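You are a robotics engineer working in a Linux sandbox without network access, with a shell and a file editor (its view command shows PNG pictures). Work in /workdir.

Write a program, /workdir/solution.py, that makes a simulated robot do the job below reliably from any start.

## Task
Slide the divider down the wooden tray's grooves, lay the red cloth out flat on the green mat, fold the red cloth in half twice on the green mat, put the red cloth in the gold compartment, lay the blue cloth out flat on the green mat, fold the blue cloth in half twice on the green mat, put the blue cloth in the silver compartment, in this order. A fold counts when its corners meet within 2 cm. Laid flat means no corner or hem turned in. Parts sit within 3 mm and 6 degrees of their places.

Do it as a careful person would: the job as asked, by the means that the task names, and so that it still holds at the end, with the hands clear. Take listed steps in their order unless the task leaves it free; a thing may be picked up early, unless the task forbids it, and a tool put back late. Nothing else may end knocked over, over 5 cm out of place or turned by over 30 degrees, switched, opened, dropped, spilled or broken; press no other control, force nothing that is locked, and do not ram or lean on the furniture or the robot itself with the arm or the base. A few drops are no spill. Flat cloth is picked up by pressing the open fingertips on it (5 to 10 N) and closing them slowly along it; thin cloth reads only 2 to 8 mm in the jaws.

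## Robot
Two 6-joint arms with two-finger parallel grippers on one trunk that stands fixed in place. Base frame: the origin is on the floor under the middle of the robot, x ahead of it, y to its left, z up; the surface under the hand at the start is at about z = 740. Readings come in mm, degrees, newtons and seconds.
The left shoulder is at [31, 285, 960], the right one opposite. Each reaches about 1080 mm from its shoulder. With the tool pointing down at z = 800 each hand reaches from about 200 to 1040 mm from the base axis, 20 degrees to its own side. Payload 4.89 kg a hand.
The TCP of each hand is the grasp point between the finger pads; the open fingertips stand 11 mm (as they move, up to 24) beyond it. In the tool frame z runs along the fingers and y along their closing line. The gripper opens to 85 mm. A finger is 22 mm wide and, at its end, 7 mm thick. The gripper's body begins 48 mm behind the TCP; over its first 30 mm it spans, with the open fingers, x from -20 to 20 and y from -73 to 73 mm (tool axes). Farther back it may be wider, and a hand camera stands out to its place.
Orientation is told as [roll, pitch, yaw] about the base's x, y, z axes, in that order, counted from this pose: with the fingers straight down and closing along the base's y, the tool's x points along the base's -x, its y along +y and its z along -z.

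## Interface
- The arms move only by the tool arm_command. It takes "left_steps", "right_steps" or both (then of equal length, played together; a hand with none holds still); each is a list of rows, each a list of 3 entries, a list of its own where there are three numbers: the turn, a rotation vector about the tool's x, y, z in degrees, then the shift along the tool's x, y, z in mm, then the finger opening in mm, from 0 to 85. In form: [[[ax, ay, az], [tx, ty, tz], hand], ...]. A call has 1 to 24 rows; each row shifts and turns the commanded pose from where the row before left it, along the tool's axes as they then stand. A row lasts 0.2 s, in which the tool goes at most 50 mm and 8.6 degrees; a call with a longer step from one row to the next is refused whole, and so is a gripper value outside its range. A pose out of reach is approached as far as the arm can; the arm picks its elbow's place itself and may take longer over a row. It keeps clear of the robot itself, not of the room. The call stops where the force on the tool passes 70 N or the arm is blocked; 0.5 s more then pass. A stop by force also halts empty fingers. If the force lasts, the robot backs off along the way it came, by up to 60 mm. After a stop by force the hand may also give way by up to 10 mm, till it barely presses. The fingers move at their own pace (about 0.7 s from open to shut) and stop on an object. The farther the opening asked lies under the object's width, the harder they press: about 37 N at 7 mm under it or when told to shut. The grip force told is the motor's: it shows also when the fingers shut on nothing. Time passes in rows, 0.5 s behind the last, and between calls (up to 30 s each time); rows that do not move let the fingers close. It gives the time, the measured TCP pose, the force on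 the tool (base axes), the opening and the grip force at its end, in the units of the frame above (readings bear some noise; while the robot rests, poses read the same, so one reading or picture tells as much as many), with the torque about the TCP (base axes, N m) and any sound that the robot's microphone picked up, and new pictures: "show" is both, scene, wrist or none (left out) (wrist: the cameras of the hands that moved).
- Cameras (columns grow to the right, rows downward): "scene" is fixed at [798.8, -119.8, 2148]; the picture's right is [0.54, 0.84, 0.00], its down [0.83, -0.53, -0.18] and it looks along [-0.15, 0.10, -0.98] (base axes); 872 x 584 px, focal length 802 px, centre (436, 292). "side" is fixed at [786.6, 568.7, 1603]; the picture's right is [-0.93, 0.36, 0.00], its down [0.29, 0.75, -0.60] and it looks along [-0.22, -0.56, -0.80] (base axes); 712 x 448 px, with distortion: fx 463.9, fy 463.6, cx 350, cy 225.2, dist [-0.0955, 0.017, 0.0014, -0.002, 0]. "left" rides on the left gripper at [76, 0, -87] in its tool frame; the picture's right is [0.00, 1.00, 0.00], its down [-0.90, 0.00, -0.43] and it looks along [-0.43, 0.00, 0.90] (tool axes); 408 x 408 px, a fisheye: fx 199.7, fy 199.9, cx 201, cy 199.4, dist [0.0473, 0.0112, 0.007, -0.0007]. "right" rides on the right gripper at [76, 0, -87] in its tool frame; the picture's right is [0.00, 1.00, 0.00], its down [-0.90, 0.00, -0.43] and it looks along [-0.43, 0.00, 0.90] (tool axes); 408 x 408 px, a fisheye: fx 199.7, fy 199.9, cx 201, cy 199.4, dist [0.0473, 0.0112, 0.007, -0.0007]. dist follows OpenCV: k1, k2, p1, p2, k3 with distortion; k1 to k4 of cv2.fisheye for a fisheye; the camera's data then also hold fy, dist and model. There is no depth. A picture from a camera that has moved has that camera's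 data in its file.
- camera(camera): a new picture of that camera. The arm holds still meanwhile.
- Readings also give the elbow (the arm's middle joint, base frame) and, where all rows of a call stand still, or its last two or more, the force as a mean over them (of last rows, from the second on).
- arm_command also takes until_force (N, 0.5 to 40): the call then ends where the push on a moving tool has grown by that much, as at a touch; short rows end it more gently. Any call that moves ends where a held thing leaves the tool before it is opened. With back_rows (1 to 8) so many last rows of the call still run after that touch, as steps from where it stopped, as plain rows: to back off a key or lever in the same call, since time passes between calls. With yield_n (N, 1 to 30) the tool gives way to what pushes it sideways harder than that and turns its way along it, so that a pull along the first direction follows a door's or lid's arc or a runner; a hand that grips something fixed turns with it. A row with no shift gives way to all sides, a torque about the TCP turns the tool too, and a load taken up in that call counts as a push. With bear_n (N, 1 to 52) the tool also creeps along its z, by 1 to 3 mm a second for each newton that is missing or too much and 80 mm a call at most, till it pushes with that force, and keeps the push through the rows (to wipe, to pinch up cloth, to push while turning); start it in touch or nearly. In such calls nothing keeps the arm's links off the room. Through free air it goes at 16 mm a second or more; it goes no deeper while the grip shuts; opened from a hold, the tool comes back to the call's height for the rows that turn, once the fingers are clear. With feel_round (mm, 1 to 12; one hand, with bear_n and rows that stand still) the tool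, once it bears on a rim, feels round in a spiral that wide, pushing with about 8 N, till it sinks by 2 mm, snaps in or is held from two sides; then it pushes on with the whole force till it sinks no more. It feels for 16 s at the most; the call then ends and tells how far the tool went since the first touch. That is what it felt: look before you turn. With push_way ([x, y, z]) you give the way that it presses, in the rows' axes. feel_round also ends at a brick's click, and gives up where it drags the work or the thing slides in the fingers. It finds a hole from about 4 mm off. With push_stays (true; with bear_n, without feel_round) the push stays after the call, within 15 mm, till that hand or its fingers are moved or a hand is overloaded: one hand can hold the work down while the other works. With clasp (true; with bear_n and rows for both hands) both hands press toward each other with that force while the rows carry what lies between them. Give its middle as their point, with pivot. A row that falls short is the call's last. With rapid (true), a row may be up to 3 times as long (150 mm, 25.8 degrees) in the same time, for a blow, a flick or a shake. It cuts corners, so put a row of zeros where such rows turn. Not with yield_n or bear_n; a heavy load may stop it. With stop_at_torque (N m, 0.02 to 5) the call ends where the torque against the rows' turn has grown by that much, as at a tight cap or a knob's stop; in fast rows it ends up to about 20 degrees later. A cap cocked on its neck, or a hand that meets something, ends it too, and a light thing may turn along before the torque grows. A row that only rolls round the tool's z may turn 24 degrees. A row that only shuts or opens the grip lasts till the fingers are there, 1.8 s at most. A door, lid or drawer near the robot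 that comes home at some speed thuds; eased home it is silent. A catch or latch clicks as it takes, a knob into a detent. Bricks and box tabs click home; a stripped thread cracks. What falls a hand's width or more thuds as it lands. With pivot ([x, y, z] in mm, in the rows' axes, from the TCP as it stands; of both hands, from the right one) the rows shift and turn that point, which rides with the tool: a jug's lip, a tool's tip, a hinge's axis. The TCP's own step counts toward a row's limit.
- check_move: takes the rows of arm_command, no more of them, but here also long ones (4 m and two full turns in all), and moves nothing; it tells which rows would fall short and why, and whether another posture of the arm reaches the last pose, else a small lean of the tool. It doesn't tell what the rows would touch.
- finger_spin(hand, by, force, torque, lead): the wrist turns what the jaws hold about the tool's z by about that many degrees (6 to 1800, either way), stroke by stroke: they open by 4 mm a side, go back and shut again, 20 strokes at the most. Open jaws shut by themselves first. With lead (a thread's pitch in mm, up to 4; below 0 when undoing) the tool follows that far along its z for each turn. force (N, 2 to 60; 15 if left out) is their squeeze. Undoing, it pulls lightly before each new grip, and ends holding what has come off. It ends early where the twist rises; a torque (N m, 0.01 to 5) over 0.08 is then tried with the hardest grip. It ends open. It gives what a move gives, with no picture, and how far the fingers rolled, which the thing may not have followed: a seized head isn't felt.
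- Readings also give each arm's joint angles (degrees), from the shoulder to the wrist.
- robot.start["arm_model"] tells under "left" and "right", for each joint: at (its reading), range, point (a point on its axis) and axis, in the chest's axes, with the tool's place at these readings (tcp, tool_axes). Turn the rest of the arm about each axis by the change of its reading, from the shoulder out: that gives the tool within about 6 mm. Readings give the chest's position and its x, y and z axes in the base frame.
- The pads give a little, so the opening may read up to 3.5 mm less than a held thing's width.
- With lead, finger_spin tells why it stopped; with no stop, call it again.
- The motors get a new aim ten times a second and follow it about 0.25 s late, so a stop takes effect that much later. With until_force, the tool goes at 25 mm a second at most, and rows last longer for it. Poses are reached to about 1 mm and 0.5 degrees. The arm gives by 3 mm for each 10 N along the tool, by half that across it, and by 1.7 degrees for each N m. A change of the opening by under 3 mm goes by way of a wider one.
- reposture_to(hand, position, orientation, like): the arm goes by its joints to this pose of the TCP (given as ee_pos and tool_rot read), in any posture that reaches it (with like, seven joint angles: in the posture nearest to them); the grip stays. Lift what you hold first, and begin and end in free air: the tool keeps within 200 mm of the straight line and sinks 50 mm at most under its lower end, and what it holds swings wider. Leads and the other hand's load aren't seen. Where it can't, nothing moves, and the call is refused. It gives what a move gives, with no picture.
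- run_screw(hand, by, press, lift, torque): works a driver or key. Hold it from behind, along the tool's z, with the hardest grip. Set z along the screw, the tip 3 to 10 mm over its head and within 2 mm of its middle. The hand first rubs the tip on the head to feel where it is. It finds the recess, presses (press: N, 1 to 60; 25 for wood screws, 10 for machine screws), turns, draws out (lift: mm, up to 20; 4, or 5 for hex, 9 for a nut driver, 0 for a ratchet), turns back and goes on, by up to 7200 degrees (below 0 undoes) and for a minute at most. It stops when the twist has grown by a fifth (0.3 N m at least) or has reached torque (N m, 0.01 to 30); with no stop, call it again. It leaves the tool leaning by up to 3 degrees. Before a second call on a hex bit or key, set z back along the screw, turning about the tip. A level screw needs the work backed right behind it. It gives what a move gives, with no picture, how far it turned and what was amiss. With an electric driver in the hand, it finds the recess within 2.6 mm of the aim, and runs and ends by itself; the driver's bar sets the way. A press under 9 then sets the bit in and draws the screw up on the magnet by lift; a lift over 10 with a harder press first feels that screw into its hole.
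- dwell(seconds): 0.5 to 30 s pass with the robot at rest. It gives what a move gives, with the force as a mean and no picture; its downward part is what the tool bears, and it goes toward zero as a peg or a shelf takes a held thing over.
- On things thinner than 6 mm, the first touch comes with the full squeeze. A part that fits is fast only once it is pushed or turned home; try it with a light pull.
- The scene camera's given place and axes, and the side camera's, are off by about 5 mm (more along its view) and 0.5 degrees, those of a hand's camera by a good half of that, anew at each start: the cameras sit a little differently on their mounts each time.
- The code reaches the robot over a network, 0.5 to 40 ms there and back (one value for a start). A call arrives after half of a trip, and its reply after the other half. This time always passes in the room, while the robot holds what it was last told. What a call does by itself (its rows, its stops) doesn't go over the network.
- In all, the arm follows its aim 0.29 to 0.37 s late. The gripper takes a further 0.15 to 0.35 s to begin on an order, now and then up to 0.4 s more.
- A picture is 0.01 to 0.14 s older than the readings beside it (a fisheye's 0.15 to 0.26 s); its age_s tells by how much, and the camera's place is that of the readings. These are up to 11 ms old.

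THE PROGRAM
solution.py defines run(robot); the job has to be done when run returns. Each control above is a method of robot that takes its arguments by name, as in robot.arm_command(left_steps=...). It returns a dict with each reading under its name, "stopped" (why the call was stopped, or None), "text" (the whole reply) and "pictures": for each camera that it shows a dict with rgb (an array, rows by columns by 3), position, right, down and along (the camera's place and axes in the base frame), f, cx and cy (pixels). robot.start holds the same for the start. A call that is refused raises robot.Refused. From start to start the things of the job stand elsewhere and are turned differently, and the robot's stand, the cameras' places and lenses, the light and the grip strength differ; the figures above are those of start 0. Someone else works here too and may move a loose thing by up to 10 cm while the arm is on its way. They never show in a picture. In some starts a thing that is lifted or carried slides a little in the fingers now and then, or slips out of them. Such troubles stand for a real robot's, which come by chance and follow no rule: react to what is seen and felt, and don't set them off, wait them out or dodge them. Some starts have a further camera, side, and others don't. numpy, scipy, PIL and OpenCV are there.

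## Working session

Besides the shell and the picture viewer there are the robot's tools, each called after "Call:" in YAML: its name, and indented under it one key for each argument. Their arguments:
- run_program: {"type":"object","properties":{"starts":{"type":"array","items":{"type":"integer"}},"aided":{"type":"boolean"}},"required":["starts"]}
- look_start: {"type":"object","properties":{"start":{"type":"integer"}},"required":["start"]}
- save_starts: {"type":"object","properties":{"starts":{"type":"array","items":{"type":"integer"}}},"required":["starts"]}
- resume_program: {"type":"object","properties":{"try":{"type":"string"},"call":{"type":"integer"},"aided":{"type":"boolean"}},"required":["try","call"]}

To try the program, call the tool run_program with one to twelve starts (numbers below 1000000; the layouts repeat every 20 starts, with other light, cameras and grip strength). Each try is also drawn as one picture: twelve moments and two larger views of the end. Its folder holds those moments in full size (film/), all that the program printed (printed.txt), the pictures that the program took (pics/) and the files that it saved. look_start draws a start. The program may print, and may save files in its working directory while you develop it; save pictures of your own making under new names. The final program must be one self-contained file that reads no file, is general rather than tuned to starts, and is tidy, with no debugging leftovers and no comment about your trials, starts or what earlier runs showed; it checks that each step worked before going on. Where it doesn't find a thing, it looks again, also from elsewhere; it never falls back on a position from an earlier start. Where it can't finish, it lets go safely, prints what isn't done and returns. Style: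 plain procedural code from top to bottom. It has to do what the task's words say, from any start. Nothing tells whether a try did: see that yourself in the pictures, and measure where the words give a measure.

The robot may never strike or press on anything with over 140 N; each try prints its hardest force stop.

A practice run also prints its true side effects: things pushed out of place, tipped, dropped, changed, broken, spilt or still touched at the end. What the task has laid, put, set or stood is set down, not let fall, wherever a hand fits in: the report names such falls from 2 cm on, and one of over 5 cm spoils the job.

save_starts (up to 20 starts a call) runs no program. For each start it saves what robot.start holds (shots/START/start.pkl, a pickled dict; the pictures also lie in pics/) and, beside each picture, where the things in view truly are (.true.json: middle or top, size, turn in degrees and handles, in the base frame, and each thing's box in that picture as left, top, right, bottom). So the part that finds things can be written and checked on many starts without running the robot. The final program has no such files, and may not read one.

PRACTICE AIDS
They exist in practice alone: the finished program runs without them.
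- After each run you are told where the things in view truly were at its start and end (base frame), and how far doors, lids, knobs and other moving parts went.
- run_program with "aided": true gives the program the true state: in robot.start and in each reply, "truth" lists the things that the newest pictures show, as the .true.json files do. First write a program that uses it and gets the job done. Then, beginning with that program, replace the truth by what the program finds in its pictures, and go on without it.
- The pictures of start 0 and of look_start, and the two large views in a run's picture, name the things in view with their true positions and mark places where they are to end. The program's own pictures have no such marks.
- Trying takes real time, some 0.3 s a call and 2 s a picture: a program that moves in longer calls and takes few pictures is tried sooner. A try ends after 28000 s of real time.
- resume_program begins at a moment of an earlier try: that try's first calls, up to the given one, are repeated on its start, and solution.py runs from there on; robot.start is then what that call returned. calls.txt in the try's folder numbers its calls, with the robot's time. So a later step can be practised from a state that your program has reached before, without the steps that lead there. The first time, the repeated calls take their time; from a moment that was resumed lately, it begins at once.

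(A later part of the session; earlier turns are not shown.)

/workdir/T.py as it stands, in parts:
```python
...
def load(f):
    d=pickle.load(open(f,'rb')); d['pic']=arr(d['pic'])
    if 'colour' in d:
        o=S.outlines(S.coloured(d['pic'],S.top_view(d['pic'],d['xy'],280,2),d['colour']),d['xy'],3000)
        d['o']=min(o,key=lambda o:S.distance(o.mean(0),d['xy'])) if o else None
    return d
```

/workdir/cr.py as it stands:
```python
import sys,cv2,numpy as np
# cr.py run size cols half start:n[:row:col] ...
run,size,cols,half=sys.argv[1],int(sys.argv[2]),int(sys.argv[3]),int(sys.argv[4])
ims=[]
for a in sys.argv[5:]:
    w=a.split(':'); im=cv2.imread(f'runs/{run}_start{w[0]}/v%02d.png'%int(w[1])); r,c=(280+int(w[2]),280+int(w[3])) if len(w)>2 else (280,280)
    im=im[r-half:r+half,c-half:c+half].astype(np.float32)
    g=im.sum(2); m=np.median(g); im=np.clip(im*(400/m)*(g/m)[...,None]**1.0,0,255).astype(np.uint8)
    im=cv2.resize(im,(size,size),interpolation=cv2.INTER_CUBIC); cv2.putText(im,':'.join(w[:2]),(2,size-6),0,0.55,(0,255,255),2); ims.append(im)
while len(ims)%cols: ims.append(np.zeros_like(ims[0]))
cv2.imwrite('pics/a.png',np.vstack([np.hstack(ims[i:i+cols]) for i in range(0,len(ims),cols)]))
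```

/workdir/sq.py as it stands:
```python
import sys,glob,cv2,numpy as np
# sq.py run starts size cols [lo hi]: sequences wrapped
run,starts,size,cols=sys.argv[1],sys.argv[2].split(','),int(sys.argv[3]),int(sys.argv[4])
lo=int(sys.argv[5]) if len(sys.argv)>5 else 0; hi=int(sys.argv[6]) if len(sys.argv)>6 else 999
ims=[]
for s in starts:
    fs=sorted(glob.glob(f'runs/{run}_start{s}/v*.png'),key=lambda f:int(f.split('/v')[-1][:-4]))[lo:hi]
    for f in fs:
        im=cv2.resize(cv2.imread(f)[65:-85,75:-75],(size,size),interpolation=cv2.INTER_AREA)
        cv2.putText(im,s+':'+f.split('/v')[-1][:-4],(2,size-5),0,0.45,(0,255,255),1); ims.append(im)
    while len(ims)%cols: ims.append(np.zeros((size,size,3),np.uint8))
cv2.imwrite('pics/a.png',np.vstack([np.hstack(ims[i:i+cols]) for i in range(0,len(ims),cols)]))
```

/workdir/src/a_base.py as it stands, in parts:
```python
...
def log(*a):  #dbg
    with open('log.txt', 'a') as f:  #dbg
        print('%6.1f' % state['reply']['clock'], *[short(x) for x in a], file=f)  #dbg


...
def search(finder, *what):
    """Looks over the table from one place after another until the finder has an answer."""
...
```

View /workdir/pics/a.png

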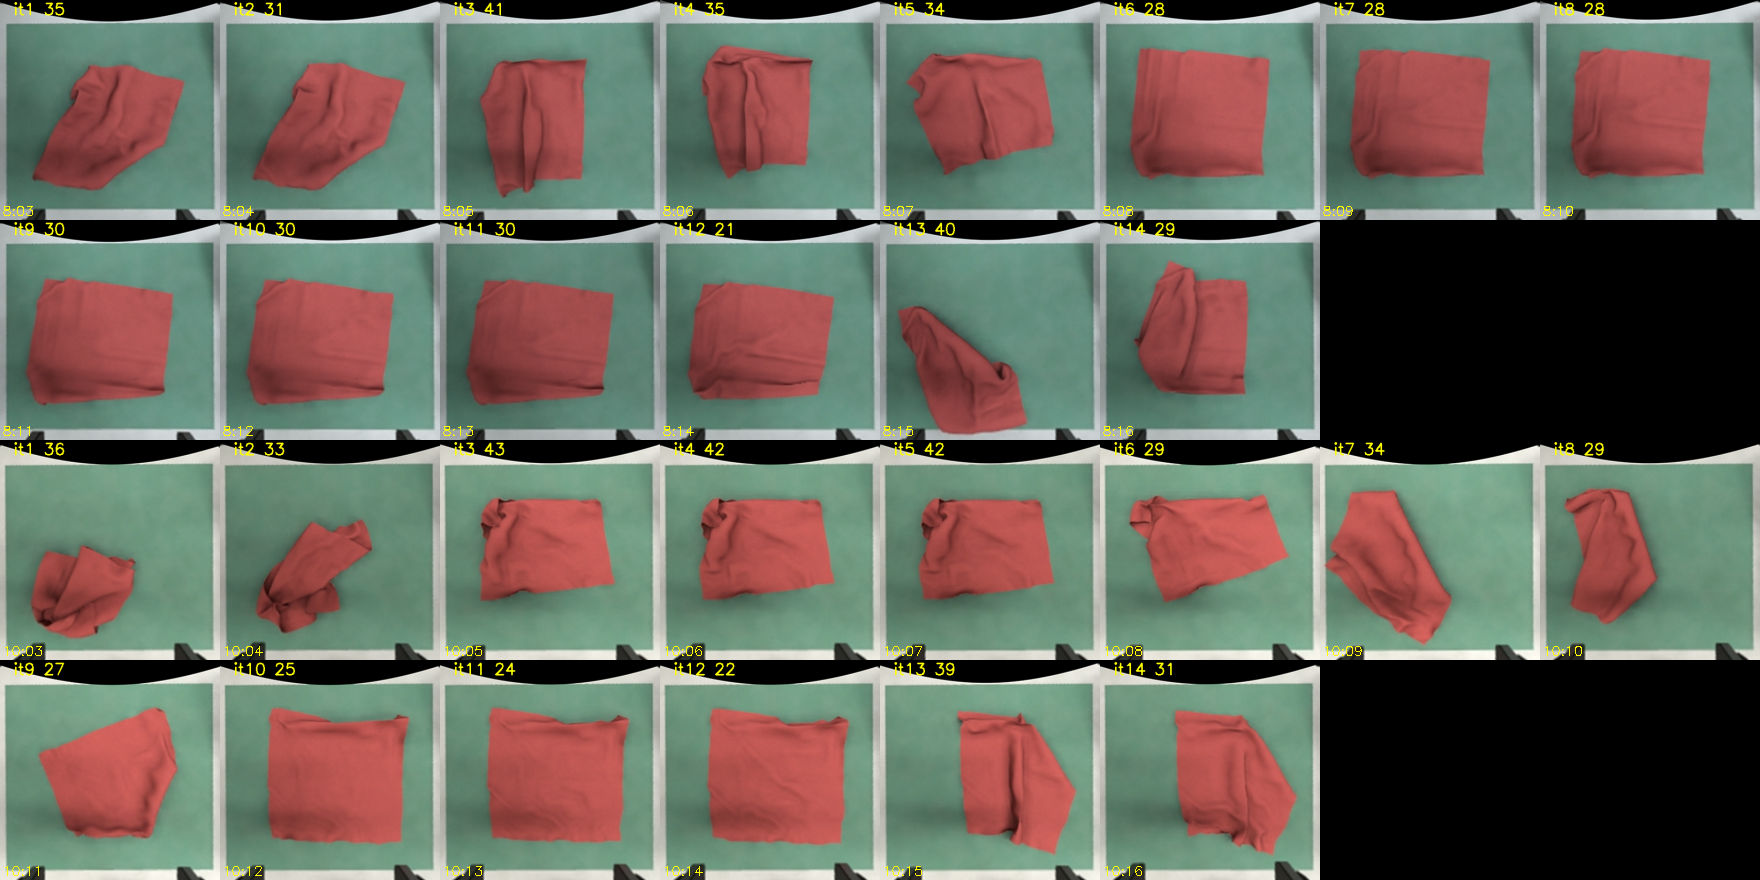

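```bash
cd /workdir; python3 sq.py 012 9,19,18,16 175 11 2 24
```

```text
(no output)
```

View /workdir/pics/a.png

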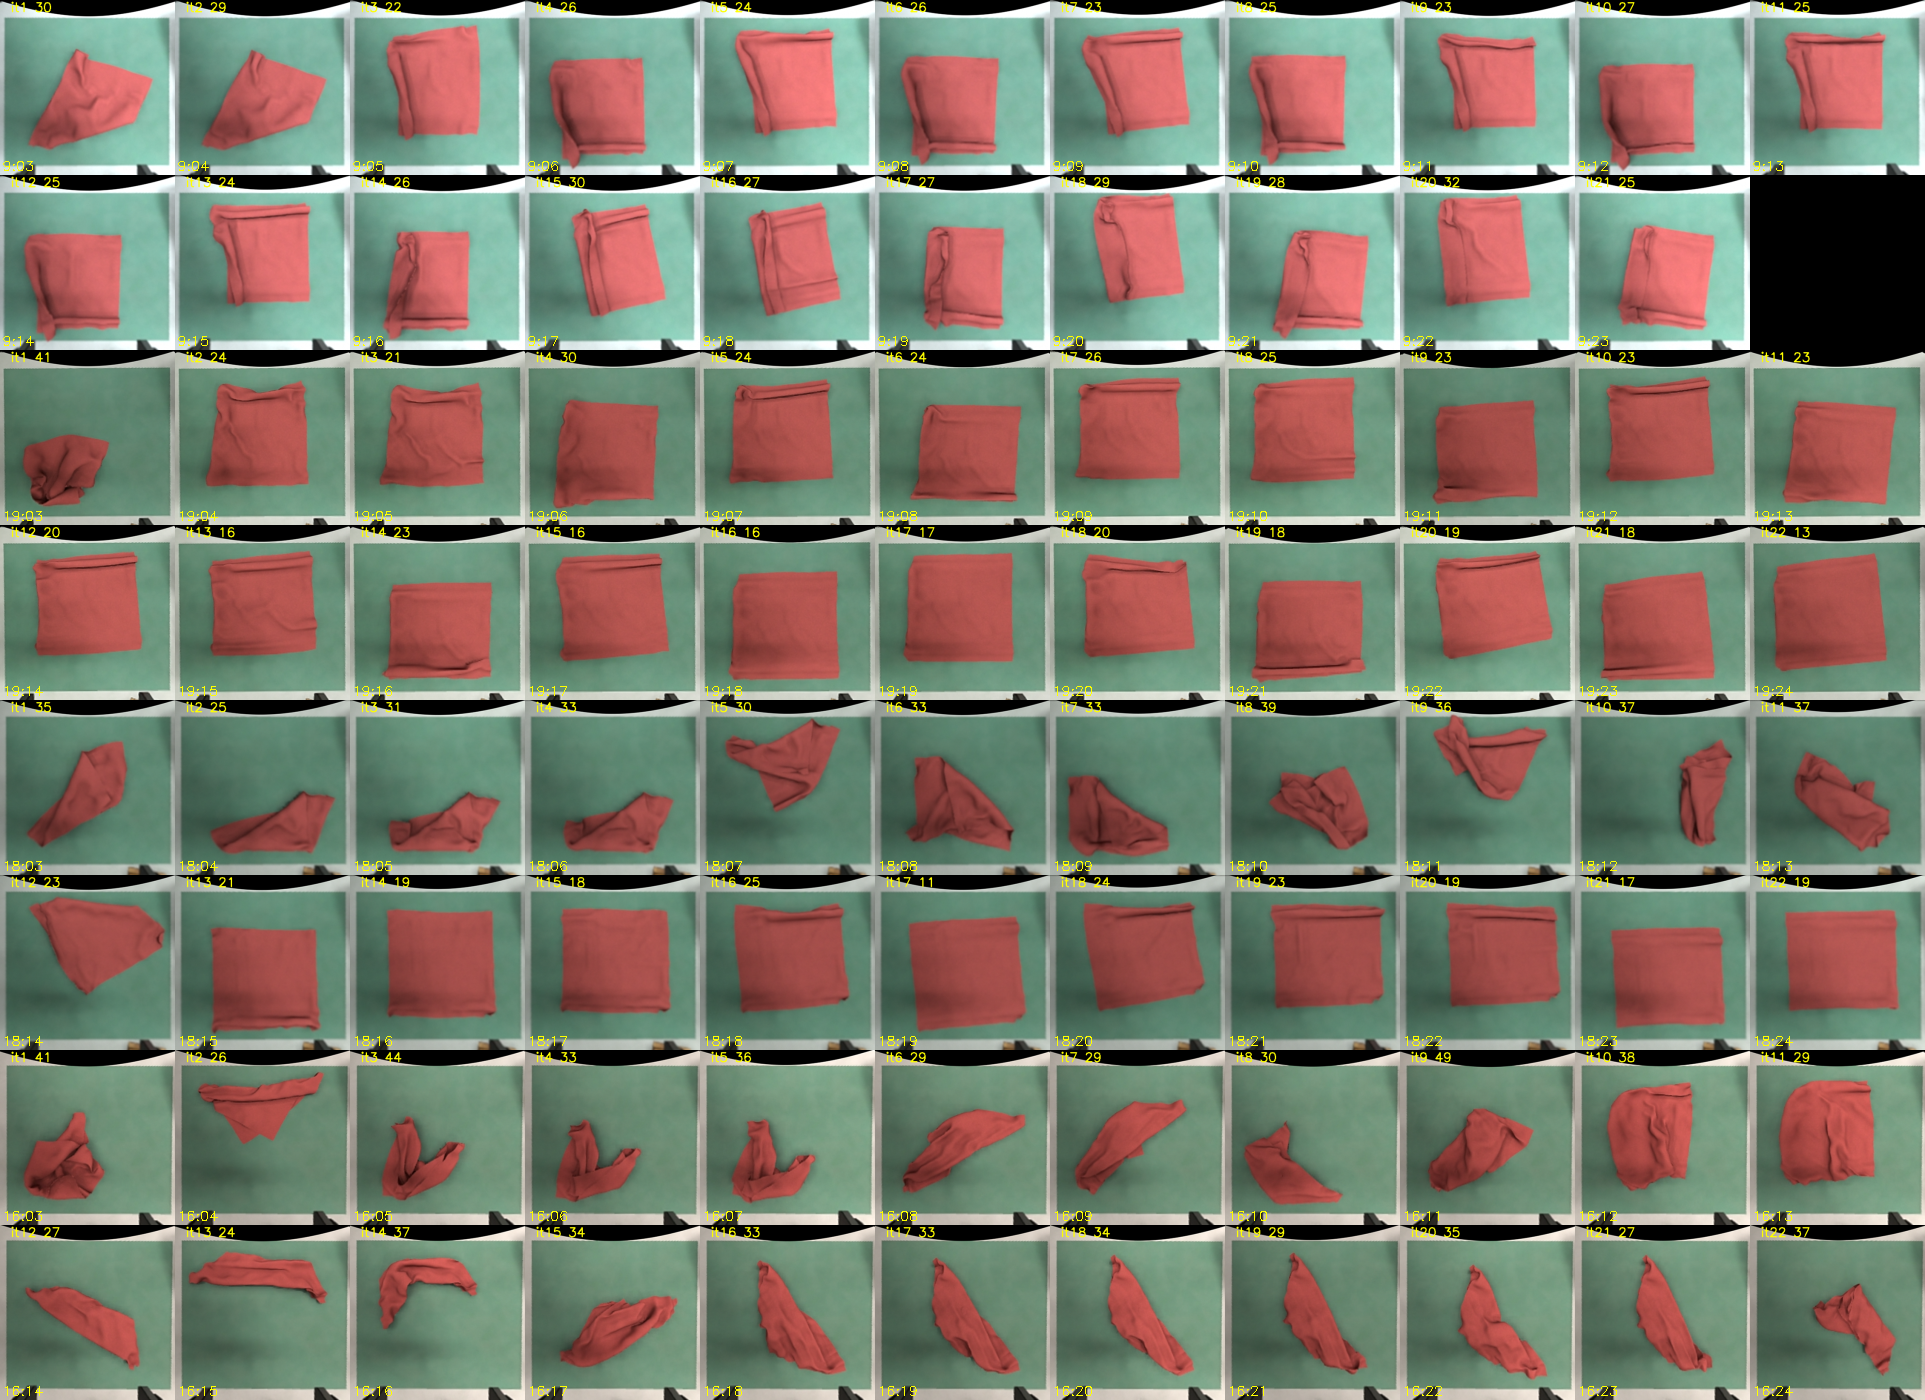

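```bash
cd /workdir; grep -h -A7 SMOOTH runs/012_start1[0-3]/log.txt | grep -E 'move (7|8|6|5) ' | cut -c1-200 | head -30; python3 cr.py 012 420 4 150 18:16 18:19 18:24 19:18 19:19 19:24 9:6 9:12
```

```text
 145.1 move 7 real 6 | l e[0, 0, 0] p[750.0, 111.3, 766.9] r[0, 0, -96] f[-2, 0, 4] o4.2 g0 | r e[0, 0, 0] p[728.0, -118.5, 766.8] r[0, 0, 84] f[-1, 1, 5] o4.5 g0
 237.8 move 7 real 8 | l e[0, -1, 0] p[492.9, 151.7, 766.7] r[0, 0, -95] f[1, 0, 4] o3.7 g0 | r e[1, 0, 0] p[467.3, -81.3, 766.7] r[0, 0, 85] f[0, 0, 4] o4.3 g0
 351.9 move 6 real 6 | l e[1, 0, 0] p[490.1, 161.4, 767.0] r[0, 0, -98] f[2, 0, 6] o4.6 g1 | r e[1, 0, 0] p[451.4, -77.4, 766.9] r[0, 0, 82] f[1, 0, 5] o4.3 g0
 172.6 move 7 real 5 | l e[1, 1, 0] p[472.0, 132.9, 766.6] r[0, 0, -90] f[2, 0, 5] o3.9 g0 | r e[0, 0, 0] p[471.8, -82.7, 767.4] r[0, 0, 90] f[2, 0, 3] o4.0 g0
 220.5 move 7 real 10 | l e[0, 0, 0] p[732.5, 139.6, 766.8] r[0, 0, -86] f[-1, -1, 6] o3.8 g0 | r e[0, 1, 0] p[747.2, -94.9, 766.7] r[0, 0, 94] f[-2, 0, 7] o4.0 g0
 511.4 move 7 real 7 | l e[0, 0, 0] p[727.1, 127.8, 766.9] r[0, 0, -89] f[-1, 0, 5] o3.9 g0 | r e[0, 0, 0] p[729.3, -101.2, 767.3] r[0, 0, 90] f[-1, -1, 4] o3.9 g0
 550.2 move 7 real 7 | l e[-1, -1, 0] p[728.3, 134.2, 767.1] r[0, 0, -87] f[-2, -1, 5] o4.5 g0 | r e[0, 0, 0] p[739.4, -96.0, 767.4] r[0, 0, 93] f[-1, 1, 4] o4.7 g0
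 590.2 move 7 real 6 | l e[-1, -1, 0] p[730.7, 148.2, 766.8] r[0, 0, -85] f[-1, 0, 4] o3.5 g0 | r e[-1, 1, 0] p[750.0, -80.2, 767.3] r[0, 0, 95] f[-1, 0, 5] o4.1 g0
 760.5 move 7 real 8 | l e[1, -1, 0] p[513.4, 138.1, 766.7] r[0, 0, -93] f[0, 0, 4] o3.1 g0 | r e[1, 1, 0] p[501.1, -89.0, 767.3] r[0, 0, 87] f[2, 0, 5] o5.1 g0
 178.6 move 7 real 6 | l e[1, -1, 0] p[506.8, 172.6, 766.9] r[0, 0, -100] f[1, -1, 5] o3.7 g0 | r e[1, -1, 0] p[464.6, -61.2, 767.0] r[0, 0, 80] f[2, 0, 5] o4.4 g0
 257.1 move 7 real 8 | l e[0, -1, 0] p[499.9, 109.6, 766.8] r[1, 0, -88] f[2, 0, 5] o2.5 g0 | r e[1, 0, 0] p[509.6, -127.1, 766.8] r[0, 0, 92] f[1, 0, 5] o3.6 g0
 326.1 move 7 real 12 | l e[-1, 0, 0] p[728.2, 124.3, 767.0] r[0, 0, -92] f[-2, 0, 5] o3.5 g0 | r e[0, -1, 0] p[717.5, -106.3, 766.8] r[0, 0, 88] f[-2, 0, 7] o4.0 g0
 404.1 move 7 real 6 | l e[-1, 0, 0] p[722.2, 138.3, 766.8] r[0, 0, -89] f[-2, -2, 4] o4.8 g0 | r e[-1, 0, 0] p[728.5, -94.8, 766.6] r[0, 0, 91] f[-2, 1, 6] o3.0 g0
 483.1 move 7 real 6 | l e[-1, -1, 0] p[732.2, 130.2, 766.8] r[0, 0, -92] f[0, 0, 6] o4.1 g0 | r e[-1, 1, 0] p[724.9, -103.4, 767.2] r[0, 0, 88] f[-1, 0, 5] o3.8 g0
 523.4 move 7 real 6 | l e[0, 0, 0] p[725.8, 121.9, 766.9] r[0, 0, -93] f[-2, 1, 5] o4.0 g0 | r e[-1, 1, 0] p[715.5, -111.8, 766.7] r[0, 0, 88] f[-2, 0, 5] o4.5 g0
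 225.9 move 7 real 7 | l e[0, 0, 0] p[736.7, 151.8, 766.7] r[0, 0, -87] f[-2, 0, 5] o4.0 g0 | r e[-1, 0, 0] p[746.5, -72.7, 767.0] r[0, 0, 92] f[0, -1, 3] o4.6 g0
 324.8 move 7 real 8 | l e[0, 0, 0] p[721.1, 148.2, 767.0] r[0, 0, -85] f[-3, -1, 6] o3.8 g0 | r e[-1, 0, 0] p[740.3, -83.1, 766.8] r[0, 0, 95] f[-1, 0, 5] o3.5 g0
 384.7 move 7 real 7 | l e[0, 0, 0] p[510.2, 167.5, 766.8] r[0, 0, -100] f[2, -1, 5] o3.8 g0 | r e[1, 0, 0] p[470.8, -63.0, 766.8] r[0, 0, 80] f[2, 0, 6] o4.2 g0
 449.8 move 7 real 7 | l e[2, -1, 0] p[503.3, 132.9, 767.1] r[0, 0, -89] f[1, 0, 4] o4.0 g0 | r e[1, 1, 0] p[502.4, -101.2, 766.8] r[0, 0, 90] f[2, 1, 7] o4.1 g0
 506.2 move 7 real 7 | l e[1, 0, 0] p[487.4, 129.7, 766.6] r[0, 0, -88] f[1, -1, 4] o3.9 g0 | r e[0, 0, 0] p[492.5, -108.5, 766.8] r[0, 0, 92] f[2, 0, 4] o4.3 g0
 624.3 move 7 real 7 | l e[0, -1, 0] p[745.6, 123.9, 767.0] r[0, 0, -91] f[-2, 0, 7] o3.8 g0 | r e[0, 0, 0] p[746.9, -109.3, 766.7] r[0, 0, 89] f[-2, 0, 3] o3.1 g0
```

View /workdir/pics/a.png

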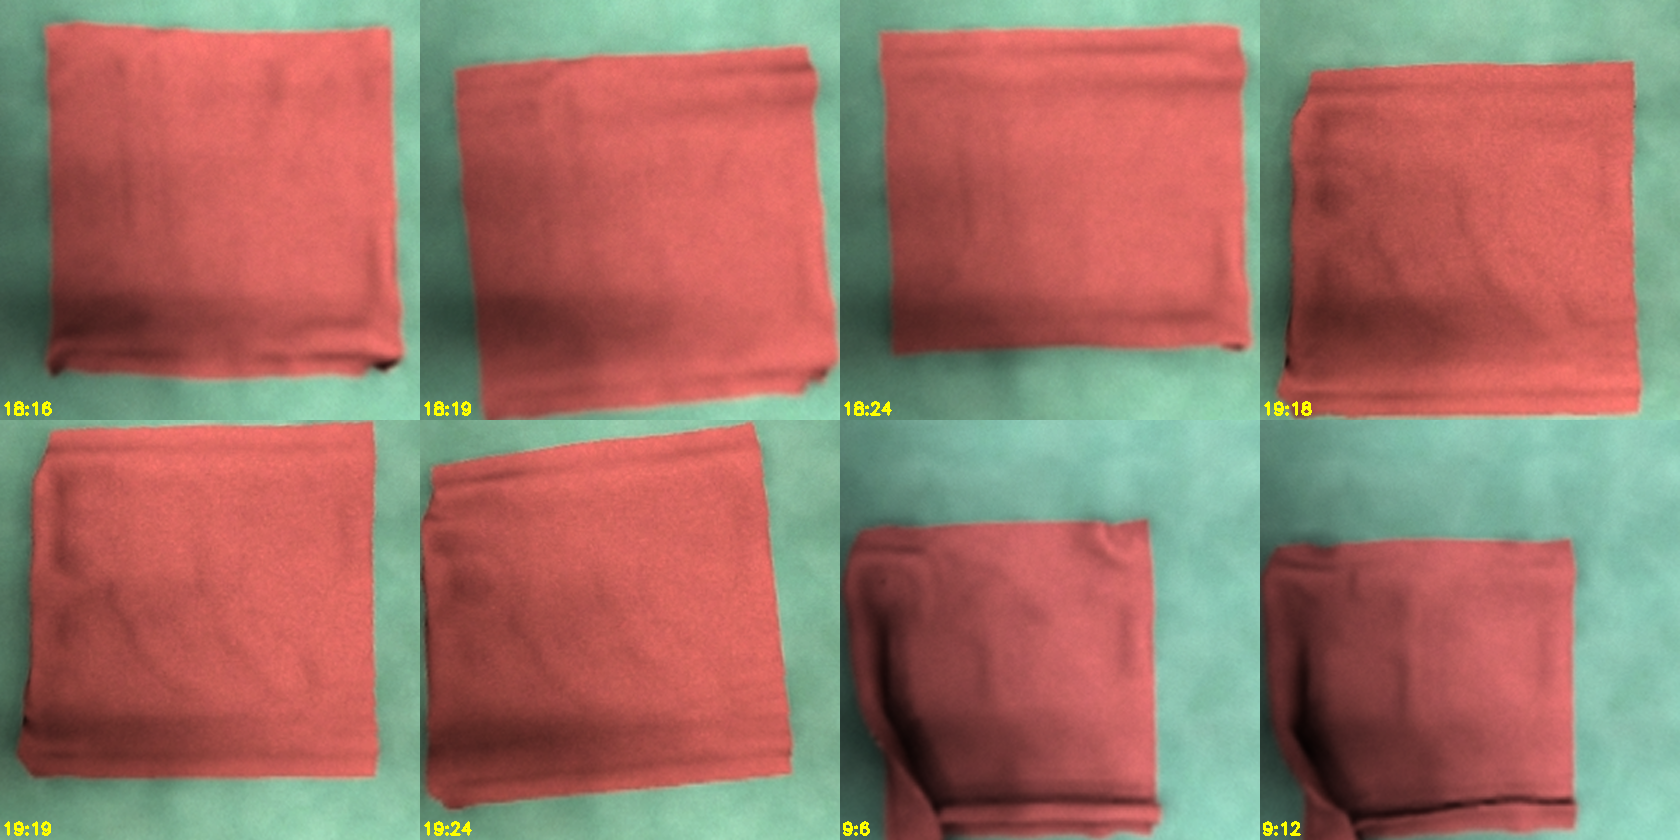

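```bash
cd /workdir; python3 sq.py 013 6,4,11,0,2,5 135 14 1 15; grep -h -B1 -A1 'out of reach' runs/013_start[248]/log.txt | grep EXTRA | cut -c1-420 | head -8
```

```text
 275.8 move 16 real 21 | l e[-25, -16, -4] p[715.8, 201.6, 1009.2] r[0, 0, -105] f[-1, 1, 0] o2.0 g9 | r e[-46, -24, -2] p[800.3, 43.2, 1011.1] r[0, 0, 164] f[0, 0, 0] o1.9 g17 EXTRA right hand out of reach, approached as far as the arm can: row 13 (row 13: joint 3 at its end (1 is at the shoulder); short by 6.0 mm and 1.0 degrees)
 277.1 move 2 real 6 | l e[-8, -15, -1] p[723.5, 216.0, 1012.3] r[0, 0, -103] f[0, 1, 0] o2.0 g9 | r e[-54, -11, -3] p[801.8, 43.0, 1010.5] r[0, 0, 165] f[0, 0, 0] o1.9 g16 EXTRA right hand out of reach, approached as far as the arm can: row 1 (row 1: joint 3 at its end (1 is at the shoulder); short by 26.0 mm and 3.0 degrees)
 278.1 move 16 real 5 | l e[248, 179, 223] p[731.9, 218.1, 1008.5] r[0, 0, -101] f[-1, -1, 0] o2.0 g9 | r e[213, 157, 225] p[803.2, 43.6, 1010.2] r[-1, 0, 165] f[-1, 1, 0] o1.9 g16 EXTRA right hand out of reach, approached as far as the arm can: row 1 (row 1: joint 3 at its end (1 is at the shoulder); short by 24.0 mm and 2.0 degrees)
 125.7 move 15 real 15 | l e[-34, -35, -3] p[711.3, 182.6, 1010.1] r[0, 0, -95] f[-1, 0, 0] o0.1 g26 | r e[-38, -38, -4] p[813.0, 27.3, 1008.8] r[0, 0, -2] f[1, 0, -1] o1.7 g33 EXTRA right hand out of reach, approached as far as the arm can: row 12 (row 12: joint 3 at its end (1 is at the shoulder); short by 23.0 mm and 3.0 degrees)
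 126.8 move 16 real 4 | l e[240, 163, 223] p[728.2, 199.9, 1008.2] r[0, 0, -98] f[0, 0, 1] o0.1 g27 | r e[219, 143, 223] p[813.2, 28.5, 1008.4] r[0, -1, -2] f[0, 0, 0] o1.7 g33 EXTRA right hand out of reach, approached as far as the arm can: row 1 (row 1: joint 3 at its end (1 is at the shoulder); short by 26.0 mm and 4.0 degrees)
 325.4 move 14 real 15 | l e[-23, -13, -2] p[717.5, 207.9, 1016.1] r[0, 0, -105] f[0, 1, 0] o0.0 g25 | r e[-48, -25, -4] p[801.5, 40.1, 1013.3] r[0, 0, 164] f[0, 0, -2] o1.3 g30 EXTRA right hand out of reach, approached as far as the arm can: row 11 (row 11: joint 3 at its end (1 is at the shoulder); short by 9.0 mm and 1.0 degrees)
 326.4 move 16 real 3 | l e[249, 175, 228] p[729.2, 214.0, 1013.6] r[0, 0, -102] f[0, 0, -1] o0.0 g24 | r e[214, 158, 228] p[802.9, 40.6, 1013.7] r[0, 0, 164] f[-1, 0, 0] o1.3 g30 EXTRA right hand out of reach, approached as far as the arm can: row 1 (row 1: joint 3 at its end (1 is at the shoulder); short by 26.0 mm and 3.0 degrees)
```

View /workdir/pics/a.png

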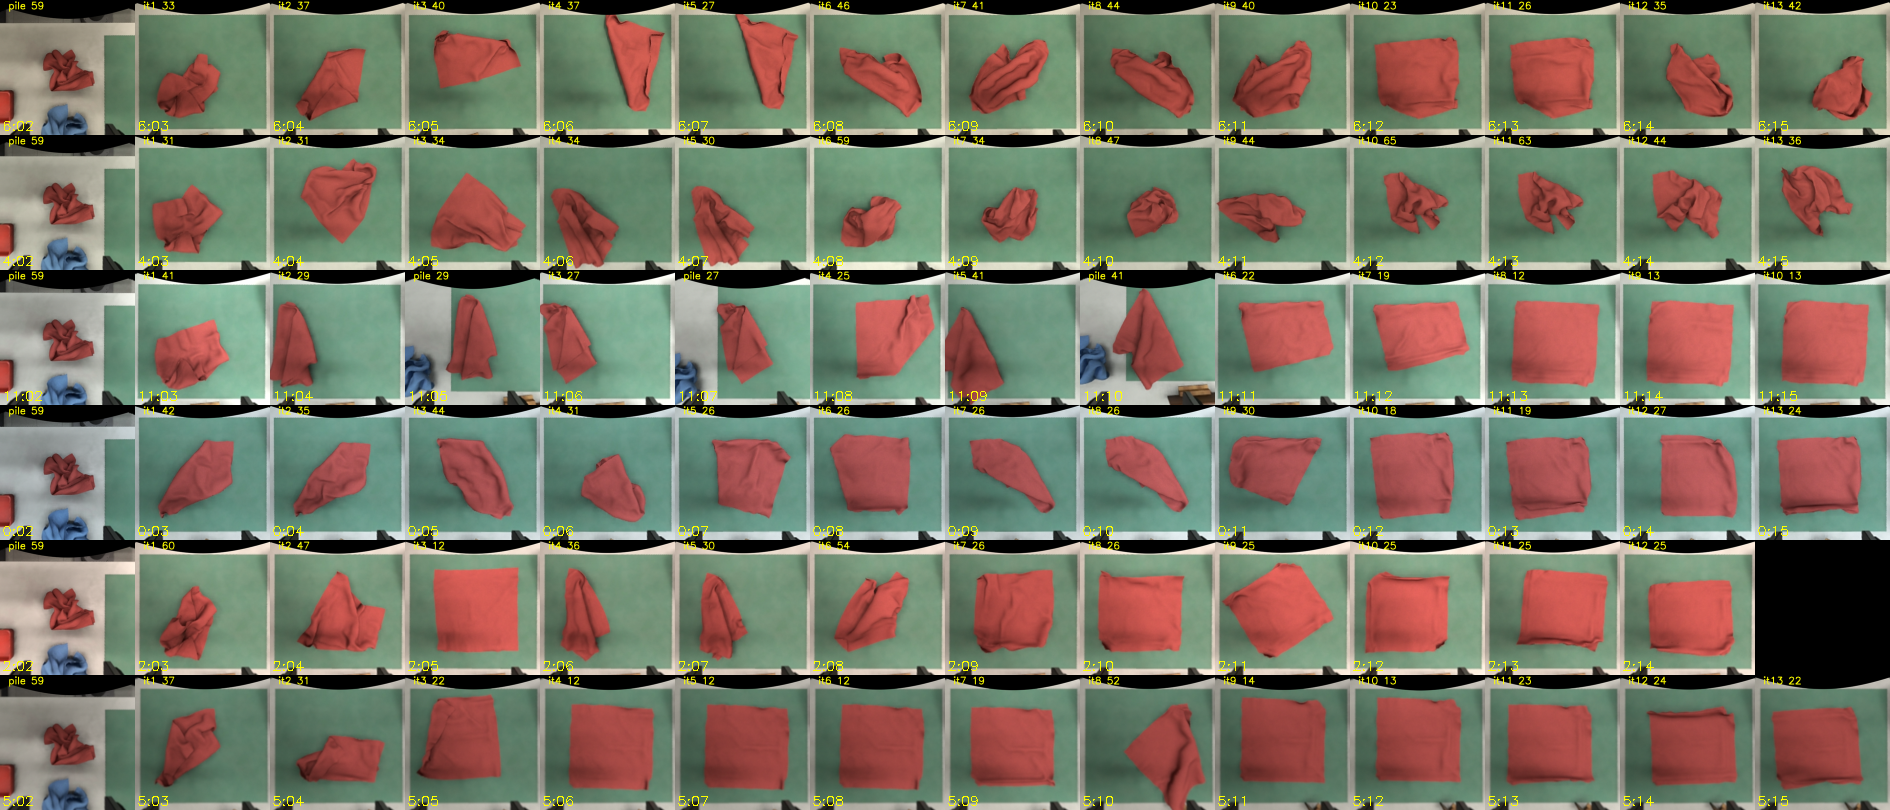

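```bash
cd /workdir; ls runs/013_start4 | grep -v '^[vc][0-9]' | head -20; for s in "2 5" "5 6" "11 13" "11 15" "5 11"; do set -- $s; grep -A1 "LOOK $2 " runs/013_start$1/log.txt | cut -c1-220; done; grep -h -B1 'left the tool' runs/013_start{4,11}/log.txt | cut -c1-330 | head -40
```

```text
calls.txt
film
film.png
log.txt
pics
printed.txt
s01_search_mat_in.pkl
s02_search_tray_in.pkl
s03_tray.pkl
s04_search_cloth_in.pkl
solution.py
 126.3 LOOK 5 it3 area 61390.8 box [256.9, 251.8] mid [609.1, 26.7] top 753.0
 126.3 MEASURES 247.5 248.0 stray [2.7, 4.1, 4.5, 1.6] blunt [0.7, 4.5, 4.8, 1.6] askew 4.4 sides [256.1, 245.1, 240.0, 250.2] reach [-82.2, -77.8, 98.5, 94.0]
 132.1 LOOK 6 it4 area 61467.7 box [253.7, 253.4] mid [617.3, 21.7] top 753.0
 132.1 MEASURES 248.2 248.3 stray [2.2, 5.8, 7.5, 2.5] blunt [4.1, 9.6, 8.5, 5.5] askew 4.2 sides [252.8, 246.6, 243.9, 249.9] reach [-80.5, 95.9, 104.0, -72.4]
 302.2 LOOK 13 it8 area 61547.1 box [255.5, 251.1] mid [618.8, 23.9] top 753.0
 302.2 MEASURES 245.5 251.6 stray [2.6, 2.9, 6.7, 3.4] blunt [2.7, 6.2, 5.2, 10.4] askew 4.2 sides [252.9, 246.1, 250.3, 244.9] reach [-71.4, -82.7, 91.8, 103.2]
 339.1 LOOK 15 it10 area 61282.3 box [256.4, 250.9] mid [618.0, 23.1] top 754.0
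 339.1 MEASURES 245.0 251.3 stray [4.9, 4.6, 8.2, 2.6] blunt [2.3, 10.0, 6.7, 10.8] askew 5.9 sides [251.3, 247.0, 251.4, 243.0] reach [-71.1, -83.0, 90.8, 102.8]
 253.1 LOOK 11 it9 area 62119.2 box [255.9, 253.2] mid [596.7, 11.4] top 755.0
 253.1 MEASURES 247.9 251.2 stray [6.2, 4.4, 1.2, 10.5] blunt [12.3, 2.6, 7.2, 0.1] askew 9.7 sides [250.8, 253.1, 251.6, 242.7] reach [-96.5, -102.0, 76.8, 82.3]
 186.9 PINCH [2.6, 1.6]
 189.1 move 16 real 11 | l e[273, -89, -83] p[675.5, -13.5, 969.0] r[0, -3, -140] f[1, 0, -3] o0.9 g0 | r e[183, -45, -82] p[585.5, -94.0, 970.6] r[1, -3, 40] f[1, 0, -2] o0.5 g27 EXTRA stopped in row 9 (right hand): the held thing left the tool; the commanded pose is now the measured one
--
 217.9 PINCH [1.4]
 219.7 move 13 real 7 | l e[145, 189, -165] p[614.8, 56.6, 970.6] r[0, -1, -1] f[0, 0, 0] o0.0 g0 EXTRA stopped in row 7 (left hand): the held thing left the tool; the commanded pose is now the measured one
--
 240.9 PINCH [2.3]
 243.0 move 21 real 11 | l e[123, 197, -96] p[592.2, 65.2, 1039.8] r[0, 0, 60] f[1, 1, 0] o0.0 g27 EXTRA stopped in row 9 (left hand): the held thing left the tool; the commanded pose is now the measured one
--
 264.9 PINCH [1.7]
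 267.2 move 14 real 14 | r e[196, -160, -63] p[665.8, -2.3, 1072.1] r[0, 0, 68] f[0, 0, 0] o0.0 g27 EXTRA stopped in row 10 (right hand): the held thing left the tool; the commanded pose is now the measured one
--
 288.2 PINCH [2.6]
 290.0 move 15 real 12 | l e[173, 188, -167] p[642.9, 55.7, 968.2] r[0, 0, 14] f[2, 1, -2] o0.1 g0 EXTRA stopped in row 7 (left hand): the held thing left the tool; the commanded pose is now the measured one
--
 326.9 PINCH [1.7]
 328.7 move 14 real 11 | l e[186, 191, -165] p[656.0, 59.4, 970.7] r[1, -1, -89] f[0, 0, 0] o0.3 g26 EXTRA stopped in row 7 (left hand): the held thing left the tool; the commanded pose is now the measured one
--
 352.0 PINCH [1.8, 2.5]
 353.9 move 15 real 15 | l e[211, -68, -102] p[614.0, 23.1, 950.1] r[0, 0, -144] f[-1, 0, 0] o0.0 g27 | r e[91, -1, -102] p[493.9, -66.7, 950.1] r[0, 0, 36] f[-2, -1, 1] o0.9 g0 EXTRA stopped in row 7 (left hand): the held thing left the tool; the commanded pose is now the measured one
--
 383.0 PINCH [2.2]
 384.6 move 17 real 8 | l e[154, 209, -206] p[623.7, 77.2, 929.8] r[0, 0, 27] f[1, -1, -1] o0.0 g0 EXTRA stopped in row 6 (left hand): the held thing left the tool; the commanded pose is now the measured one
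--
  82.2 move 13 real 22 | l e[-1, 0, -2] p[822.3, 92.9, 1050.3] r[0, 0, -90] f[0, 0, 0] o1.0 g3 | r e[-1, 0, -4] p[821.9, -60.8, 1048.9] r[0, 0, 90] f[0, 1, 0] o2.3 g30
  83.7 move 2 real 6 | l e[-2, -49, -2] p[821.8, 107.0, 1050.4] r[0, 0, -90] f[0, 0, 0] o0.0 g0 | r e[-2, 48, -3] p[821.5, -75.3, 1049.6] r[0, 0, 90] f[0, 0, 0] o2.3 g30 EXTRA stopped in row 1 (left hand): the held thing left the tool; the commanded pose is now the measured one
--
 129.8 move 15 real 24 | l e[-1, 1, -4] p[822.5, 85.7, 1048.8] r[0, 0, -90] f[0, 0, -1] o3.7 g3 | r e[1, 0, -4] p[824.1, -52.7, 1049.2] r[0, 0, 90] f[0, 0, -1] o2.0 g30
 131.5 move 2 real 9 | l e[0, -49, -4] p[823.1, 106.2, 1048.9] r[0, 0, -90] f[1, -1, 0] o0.1 g24 | r e[1, 50, -4] p[824.1, -74.0, 1049.0] r[0, 0, 90] f[0, 0, 0] o2.0 g30 EXTRA stopped in row 1 (left hand): the held thing left the tool; the commanded pose is now the measured one
--
 207.5 move 14 real 15 | l e[-1, 0, -2] p[822.8, 79.8, 1051.0] r[0, -2, -90] f[0, 0, -2] o1.2 g4 | r e[-1, 0, -1] p[822.7, -48.0, 1051.5] r[0, -2, 90] f[1, 1, 0] o1.8 g30
 209.1 move 2 real 6 | l e[-1, -59, -3] p[822.8, 97.8, 1049.7] r[0, -2, -90] f[0, -1, 0] o0.5 g0 | r e[0, 59, -3] p[823.2, -65.9, 1049.8] r[0, -2, 90] f[0, 0, -2] o1.8 g30 EXTRA stopped in row 1 (left hand): the held thing left the tool; the commanded pose is now the measured one
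```

```bash
cd /workdir; cat > gg.py <<'E'
import glob,re,sys
# grip force history from each pinch until release
for f in sorted(glob.glob(f'runs/{sys.argv[1]}/log.txt'),key=lambda d:int(d.split('start')[1].split('/')[0].split('_')[0])):
    L=open(f).read().splitlines(); res=[]
    for i,l in enumerate(L):
        if 'PINCH' in l and 'no touch' not in l:
            j=i+1
            while j<len(L) and 'LOOK' not in L[j]: j+=1
            k=i-1
            while ' move ' not in L[k]: k-=1
            mv=[L[k]]+[x for x in L[i:j] if ' move ' in x][:4]
            out=[]
            for h in 'lr':
                s=[re.search(r'\| %s e.*? o(\S+) g(\S+)'%h,m) for m in mv]
                if s[0]:
                    s=[(float(g[1]),int(g[2])) for g in s if g and float(g[1])<12]
                    if any(g<14 for o,g in s[1:]) and s[0][0]>0.8: out.append(h+':'+' '.join('%.1f/%d'%x for x in s))
            res.append('['+' | '.join(out)+']' if out else '.')
    print(f.split('start')[1].split('/')[0],''.join(res))
E
python3 gg.py '013_*'; python3 gg.py '012_*'
```

```text
0 [r:3.0/11 3.0/10 3.0/10 3.0/11].[l:2.0/8 2.0/9 2.0/9 2.0/8][l:2.1/7 2.1/6 2.1/7 2.1/6].......[l:1.5/13 1.5/13 1.5/13 1.5/13][l:2.9/9 2.3/6 2.3/5 2.3/5][l:2.3/11 2.3/11]
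1 [r:3.2/6 2.7/4 2.7/5 2.7/5].[r:3.5/6 3.2/5 3.2/4 3.2/4][l:2.5/2 2.1/2 2.1/2 2.1/3 2.1/2]..[l:2.1/8 2.1/8 2.1/8 2.1/8 2.1/8 | r:0.9/1 0.5/0 0.5/0 0.5/0 0.5/0][r:1.8/6 1.8/6 1.8/6 1.8/6][r:2.0/4 2.0/4 2.0/4 2.0/4][r:1.9/3 1.9/3 1.9/3 1.9/3].[l:2.4/3 3.1/4 2.5/4 2.5/4 2.5/5 | r:2.3/8 2.3/7 2.3/7 2.3/7 2.3/7][l:1.4/6 1.3/5 1.3/5 1.3/5 1.3/6]
2 [r:2.5/7 2.5/8 2.5/8 2.5/8].[l:2.3/2 1.8/2 2.6/3 2.2/2 2.2/3 | r:1.5/11 1.5/11 1.5/12 1.5/12 1.5/12][l:1.1/2 0.4/0 0.4/0 0.4/0 0.4/0 | r:1.9/7 1.9/7 1.9/7 1.9/8 1.9/7].[r:2.0/6 2.0/6 2.0/6 2.0/5].[l:2.4/6 2.4/6 2.4/5 2.4/6 | r:1.9/7 1.9/7 1.9/7 1.9/8][l:2.0/9 2.0/9 2.0/9 2.0/9 2.0/9][l:1.9/10 1.9/9 1.9/9 1.9/10 | r:1.9/7 1.9/7 1.9/7 1.9/7].[l:2.6/4 2.6/3 2.6/4 2.6/4 2.6/4 | r:8.9/18 8.9/18 1.9/3 1.9/3 1.9/4][l:1.9/13 1.9/13 1.9/13 1.9/14]
3 ...[r:2.2/7 2.2/6 2.2/6 2.2/7 2.2/8].[l:3.2/7 2.8/6 2.8/8].[r:4.0/4 4.0/4 4.0/4 2.3/41][l:4.5/6 4.0/5 4.0/5 4.0/6][l:1.7/5 0.6/3]
4 ..[l:1.9/11 1.9/11 1.9/11 1.9/10 1.9/10]..[l:2.6/6 0.9/0 0.9/0 0.9/0][l:1.4/7 0.0/0 0.0/0]..[l:2.6/8 0.1/0 0.1/0]..[r:2.5/5 0.9/0 0.9/0 0.9/0][l:2.2/10 0.0/0 0.0/0]
5 .....[l:1.9/4 1.9/4].[l:2.4/9 2.4/8 2.4/8 2.4/8 2.4/8 | r:1.1/18 1.1/18 0.0/8 0.0/8 0.0/8][l:2.6/5 2.6/4 2.6/3 1.7/34 1.7/34][l:2.2/14 2.2/13][l:2.5/12 2.0/12 2.0/12 2.0/12]...
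6 ...[r:0.9/1 0.9/0 0.9/0 0.9/0 0.9/0]..........
7 [r:6.6/18 2.9/7 2.9/7 2.9/8].[l:2.0/7 2.0/7 2.0/6 2.0/7 2.0/7]..[r:2.9/12 2.9/12 2.9/12 2.9/12][r:1.1/9 1.1/8 1.1/8 1.1/8].[r:2.3/3 2.3/3][r:2.1/7 2.1/8][r:1.4/1 0.9/0 0.9/0 0.9/0 0.9/0]...
8 [r:2.6/10 2.1/8 2.1/8 2.1/8][r:2.6/4 2.0/4][l:1.9/13 1.9/12 1.9/13 1.9/13].[l:1.9/13 1.9/13 1.9/13 1.9/13 | r:2.2/8 2.2/7 2.2/8 2.2/8].........[l:2.0/11 2.0/11 2.0/11 2.0/12]
9 ..[l:3.2/12 3.2/12 3.2/11 3.2/12][r:2.6/13 2.6/13 2.6/13 2.6/12][r:2.3/12 2.3/12 2.3/12 2.3/12][l:2.0/6 2.0/6]..[r:3.1/6 2.5/6 2.5/6]...
10 ..[l:1.7/12 1.5/12 1.5/11 1.5/12 | r:3.1/8 2.1/4 2.1/4 2.1/4][r:1.8/6 1.8/7][r:1.7/8 1.7/8][r:2.7/12 2.7/12 2.7/11 2.7/12].[l:0.9/8 0.0/0 0.0/0 0.0/0 0.0/0 | r:2.3/5 2.1/4 2.1/4 2.1/4 2.1/4][l:3.0/9 2.3/7 2.3/7 2.3/7].[r:2.0/5 2.0/5]...[r:2.2/5 2.2/5 2.2/4 2.2/5]
11 [r:2.6/4 2.6/4 2.6/4 2.6/4][l:1.7/5 1.0/3 0.0/0 0.0/0 0.0/0][l:4.5/6 3.7/3 0.1/24 0.1/24 0.1/24].[l:2.1/6 1.2/4 0.5/0 0.5/0 0.5/0][l:2.4/4 2.1/4 2.1/4 2.1/4 2.1/5 | r:2.9/6 2.9/6 2.9/6 2.9/6 2.9/6]...[r:1.9/12 1.9/13][l:1.8/8 1.8/8 1.8/8 1.8/8][r:2.0/4 2.0/4]
8 
9 ........[r:3.4/7 3.1/6 3.1/6 3.1/6 3.1/6]..[l:2.0/5 2.7/5 2.7/6 2.7/5 2.7/5 | r:2.3/7 2.3/8 2.3/7 2.3/7 2.3/7].[l:2.4/6 2.4/5 2.4/5 2.4/6 2.4/5].....[r:3.4/5 2.8/4 2.8/4 2.8/4 2.8/4]..
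10 ......................
11 .......................
12 ...................
13 ....................[r:3.8/3 3.8/3 3.8/3 3.8/3].
14 .......................
15 .......................
16 ........................
17 ........................
18 .....................
19 ......................
```

```bash
cd /workdir; ls runs/013_start*/s*edge*; grep -h -A6 'LOOK .* once' runs/013_start{1,3,7,9}/log.txt | grep MEAS | cut -c1-200; python3 - <<'E'
import glob,pickle,cv2,numpy as np
ims=[]
for f in sorted(glob.glob('runs/013_start*/s*edge*.pkl')):
    p=pickle.load(open(f,'rb'))['pic']
    im=cv2.resize(p['rgb'][30:290,50:360,::-1],(476,400),interpolation=cv2.INTER_CUBIC)
    im=(255*(im/255.)**0.8).astype(np.uint8)
    cv2.putText(im,f.split('start')[1][:6],(2,20),0,0.6,(0,255,255),2); ims.append(im)
while len(ims)%4: ims.append(ims[0]*0)
cv2.imwrite('pics/a.png',np.vstack([np.hstack(ims[i:i+4]) for i in range(0,len(ims),4)]))
E
```

```text
runs/013_start1/s05_edge.pkl
runs/013_start3/s05_edge.pkl
runs/013_start3/s06_edge.pkl
runs/013_start7/s05_edge.pkl
runs/013_start7/s06_edge.pkl
runs/013_start9/s05_edge.pkl
runs/013_start9/s06_edge.pkl
 177.1 MEASURES 125.6 256.9 stray [1.7, 3.0, 3.1, 11.6] blunt [11.5, 0.7, 6.4, 12.3] askew 3.6 sides [259.4, 125.5, 254.4, 125.8] reach [-52.1, 9.9, 73.4, 11.4]
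 177.1 MEASURES 125.6 256.9 stray [1.7, 3.0, 3.1, 11.6] blunt [11.5, 0.7, 6.4, 12.3] askew 3.6 sides [259.4, 125.5, 254.4, 125.8] reach [-52.1, 9.9, 73.4, 11.4]
 180.3 MEASURES 125.9 257.5 stray [1.4, 2.9, 3.4, 11.7] blunt [11.7, 0.7, 6.2, 12.1] askew 4.1 sides [260.1, 125.8, 254.9, 126.2] reach [-51.8, 10.4, 74.1, 11.9]
 179.6 MEASURES 130.5 255.4 stray [2.8, 3.7, 1.3, 2.9] blunt [2.7, 2.8, 4.1, 5.3] askew 2.2 sides [253.1, 129.7, 257.7, 131.3] reach [-54.6, 9.7, 75.9, 11.6]
 179.6 MEASURES 130.5 255.4 stray [2.8, 3.7, 1.3, 2.9] blunt [2.7, 2.8, 4.1, 5.3] askew 2.2 sides [253.1, 129.7, 257.7, 131.3] reach [-54.6, 9.7, 75.9, 11.6]
 141.2 MEASURES 125.6 257.6 stray [4.8, 4.1, 3.5, 4.0] blunt [0.3, 8.5, 4.2, 5.2] askew 3.4 sides [257.0, 123.4, 258.3, 127.7] reach [-49.6, 12.6, 76.0, 13.7]
 141.2 MEASURES 125.6 257.6 stray [4.8, 4.1, 3.5, 4.0] blunt [0.3, 8.5, 4.2, 5.2] askew 3.4 sides [257.0, 123.4, 258.3, 127.7] reach [-49.6, 12.6, 76.0, 13.7]
 263.3 MEASURES 125.0 254.7 stray [0.9, 3.0, 1.8, 2.4] blunt [0.2, 0.2, 4.1, 1.4] askew 1.5 sides [256.9, 125.2, 252.4, 124.8] reach [-50.2, 10.7, 74.7, 13.8]
 263.3 MEASURES 125.0 254.7 stray [0.9, 3.0, 1.8, 2.4] blunt [0.2, 0.2, 4.1, 1.4] askew 1.5 sides [256.9, 125.2, 252.4, 124.8] reach [-50.2, 10.7, 74.7, 13.8]
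```

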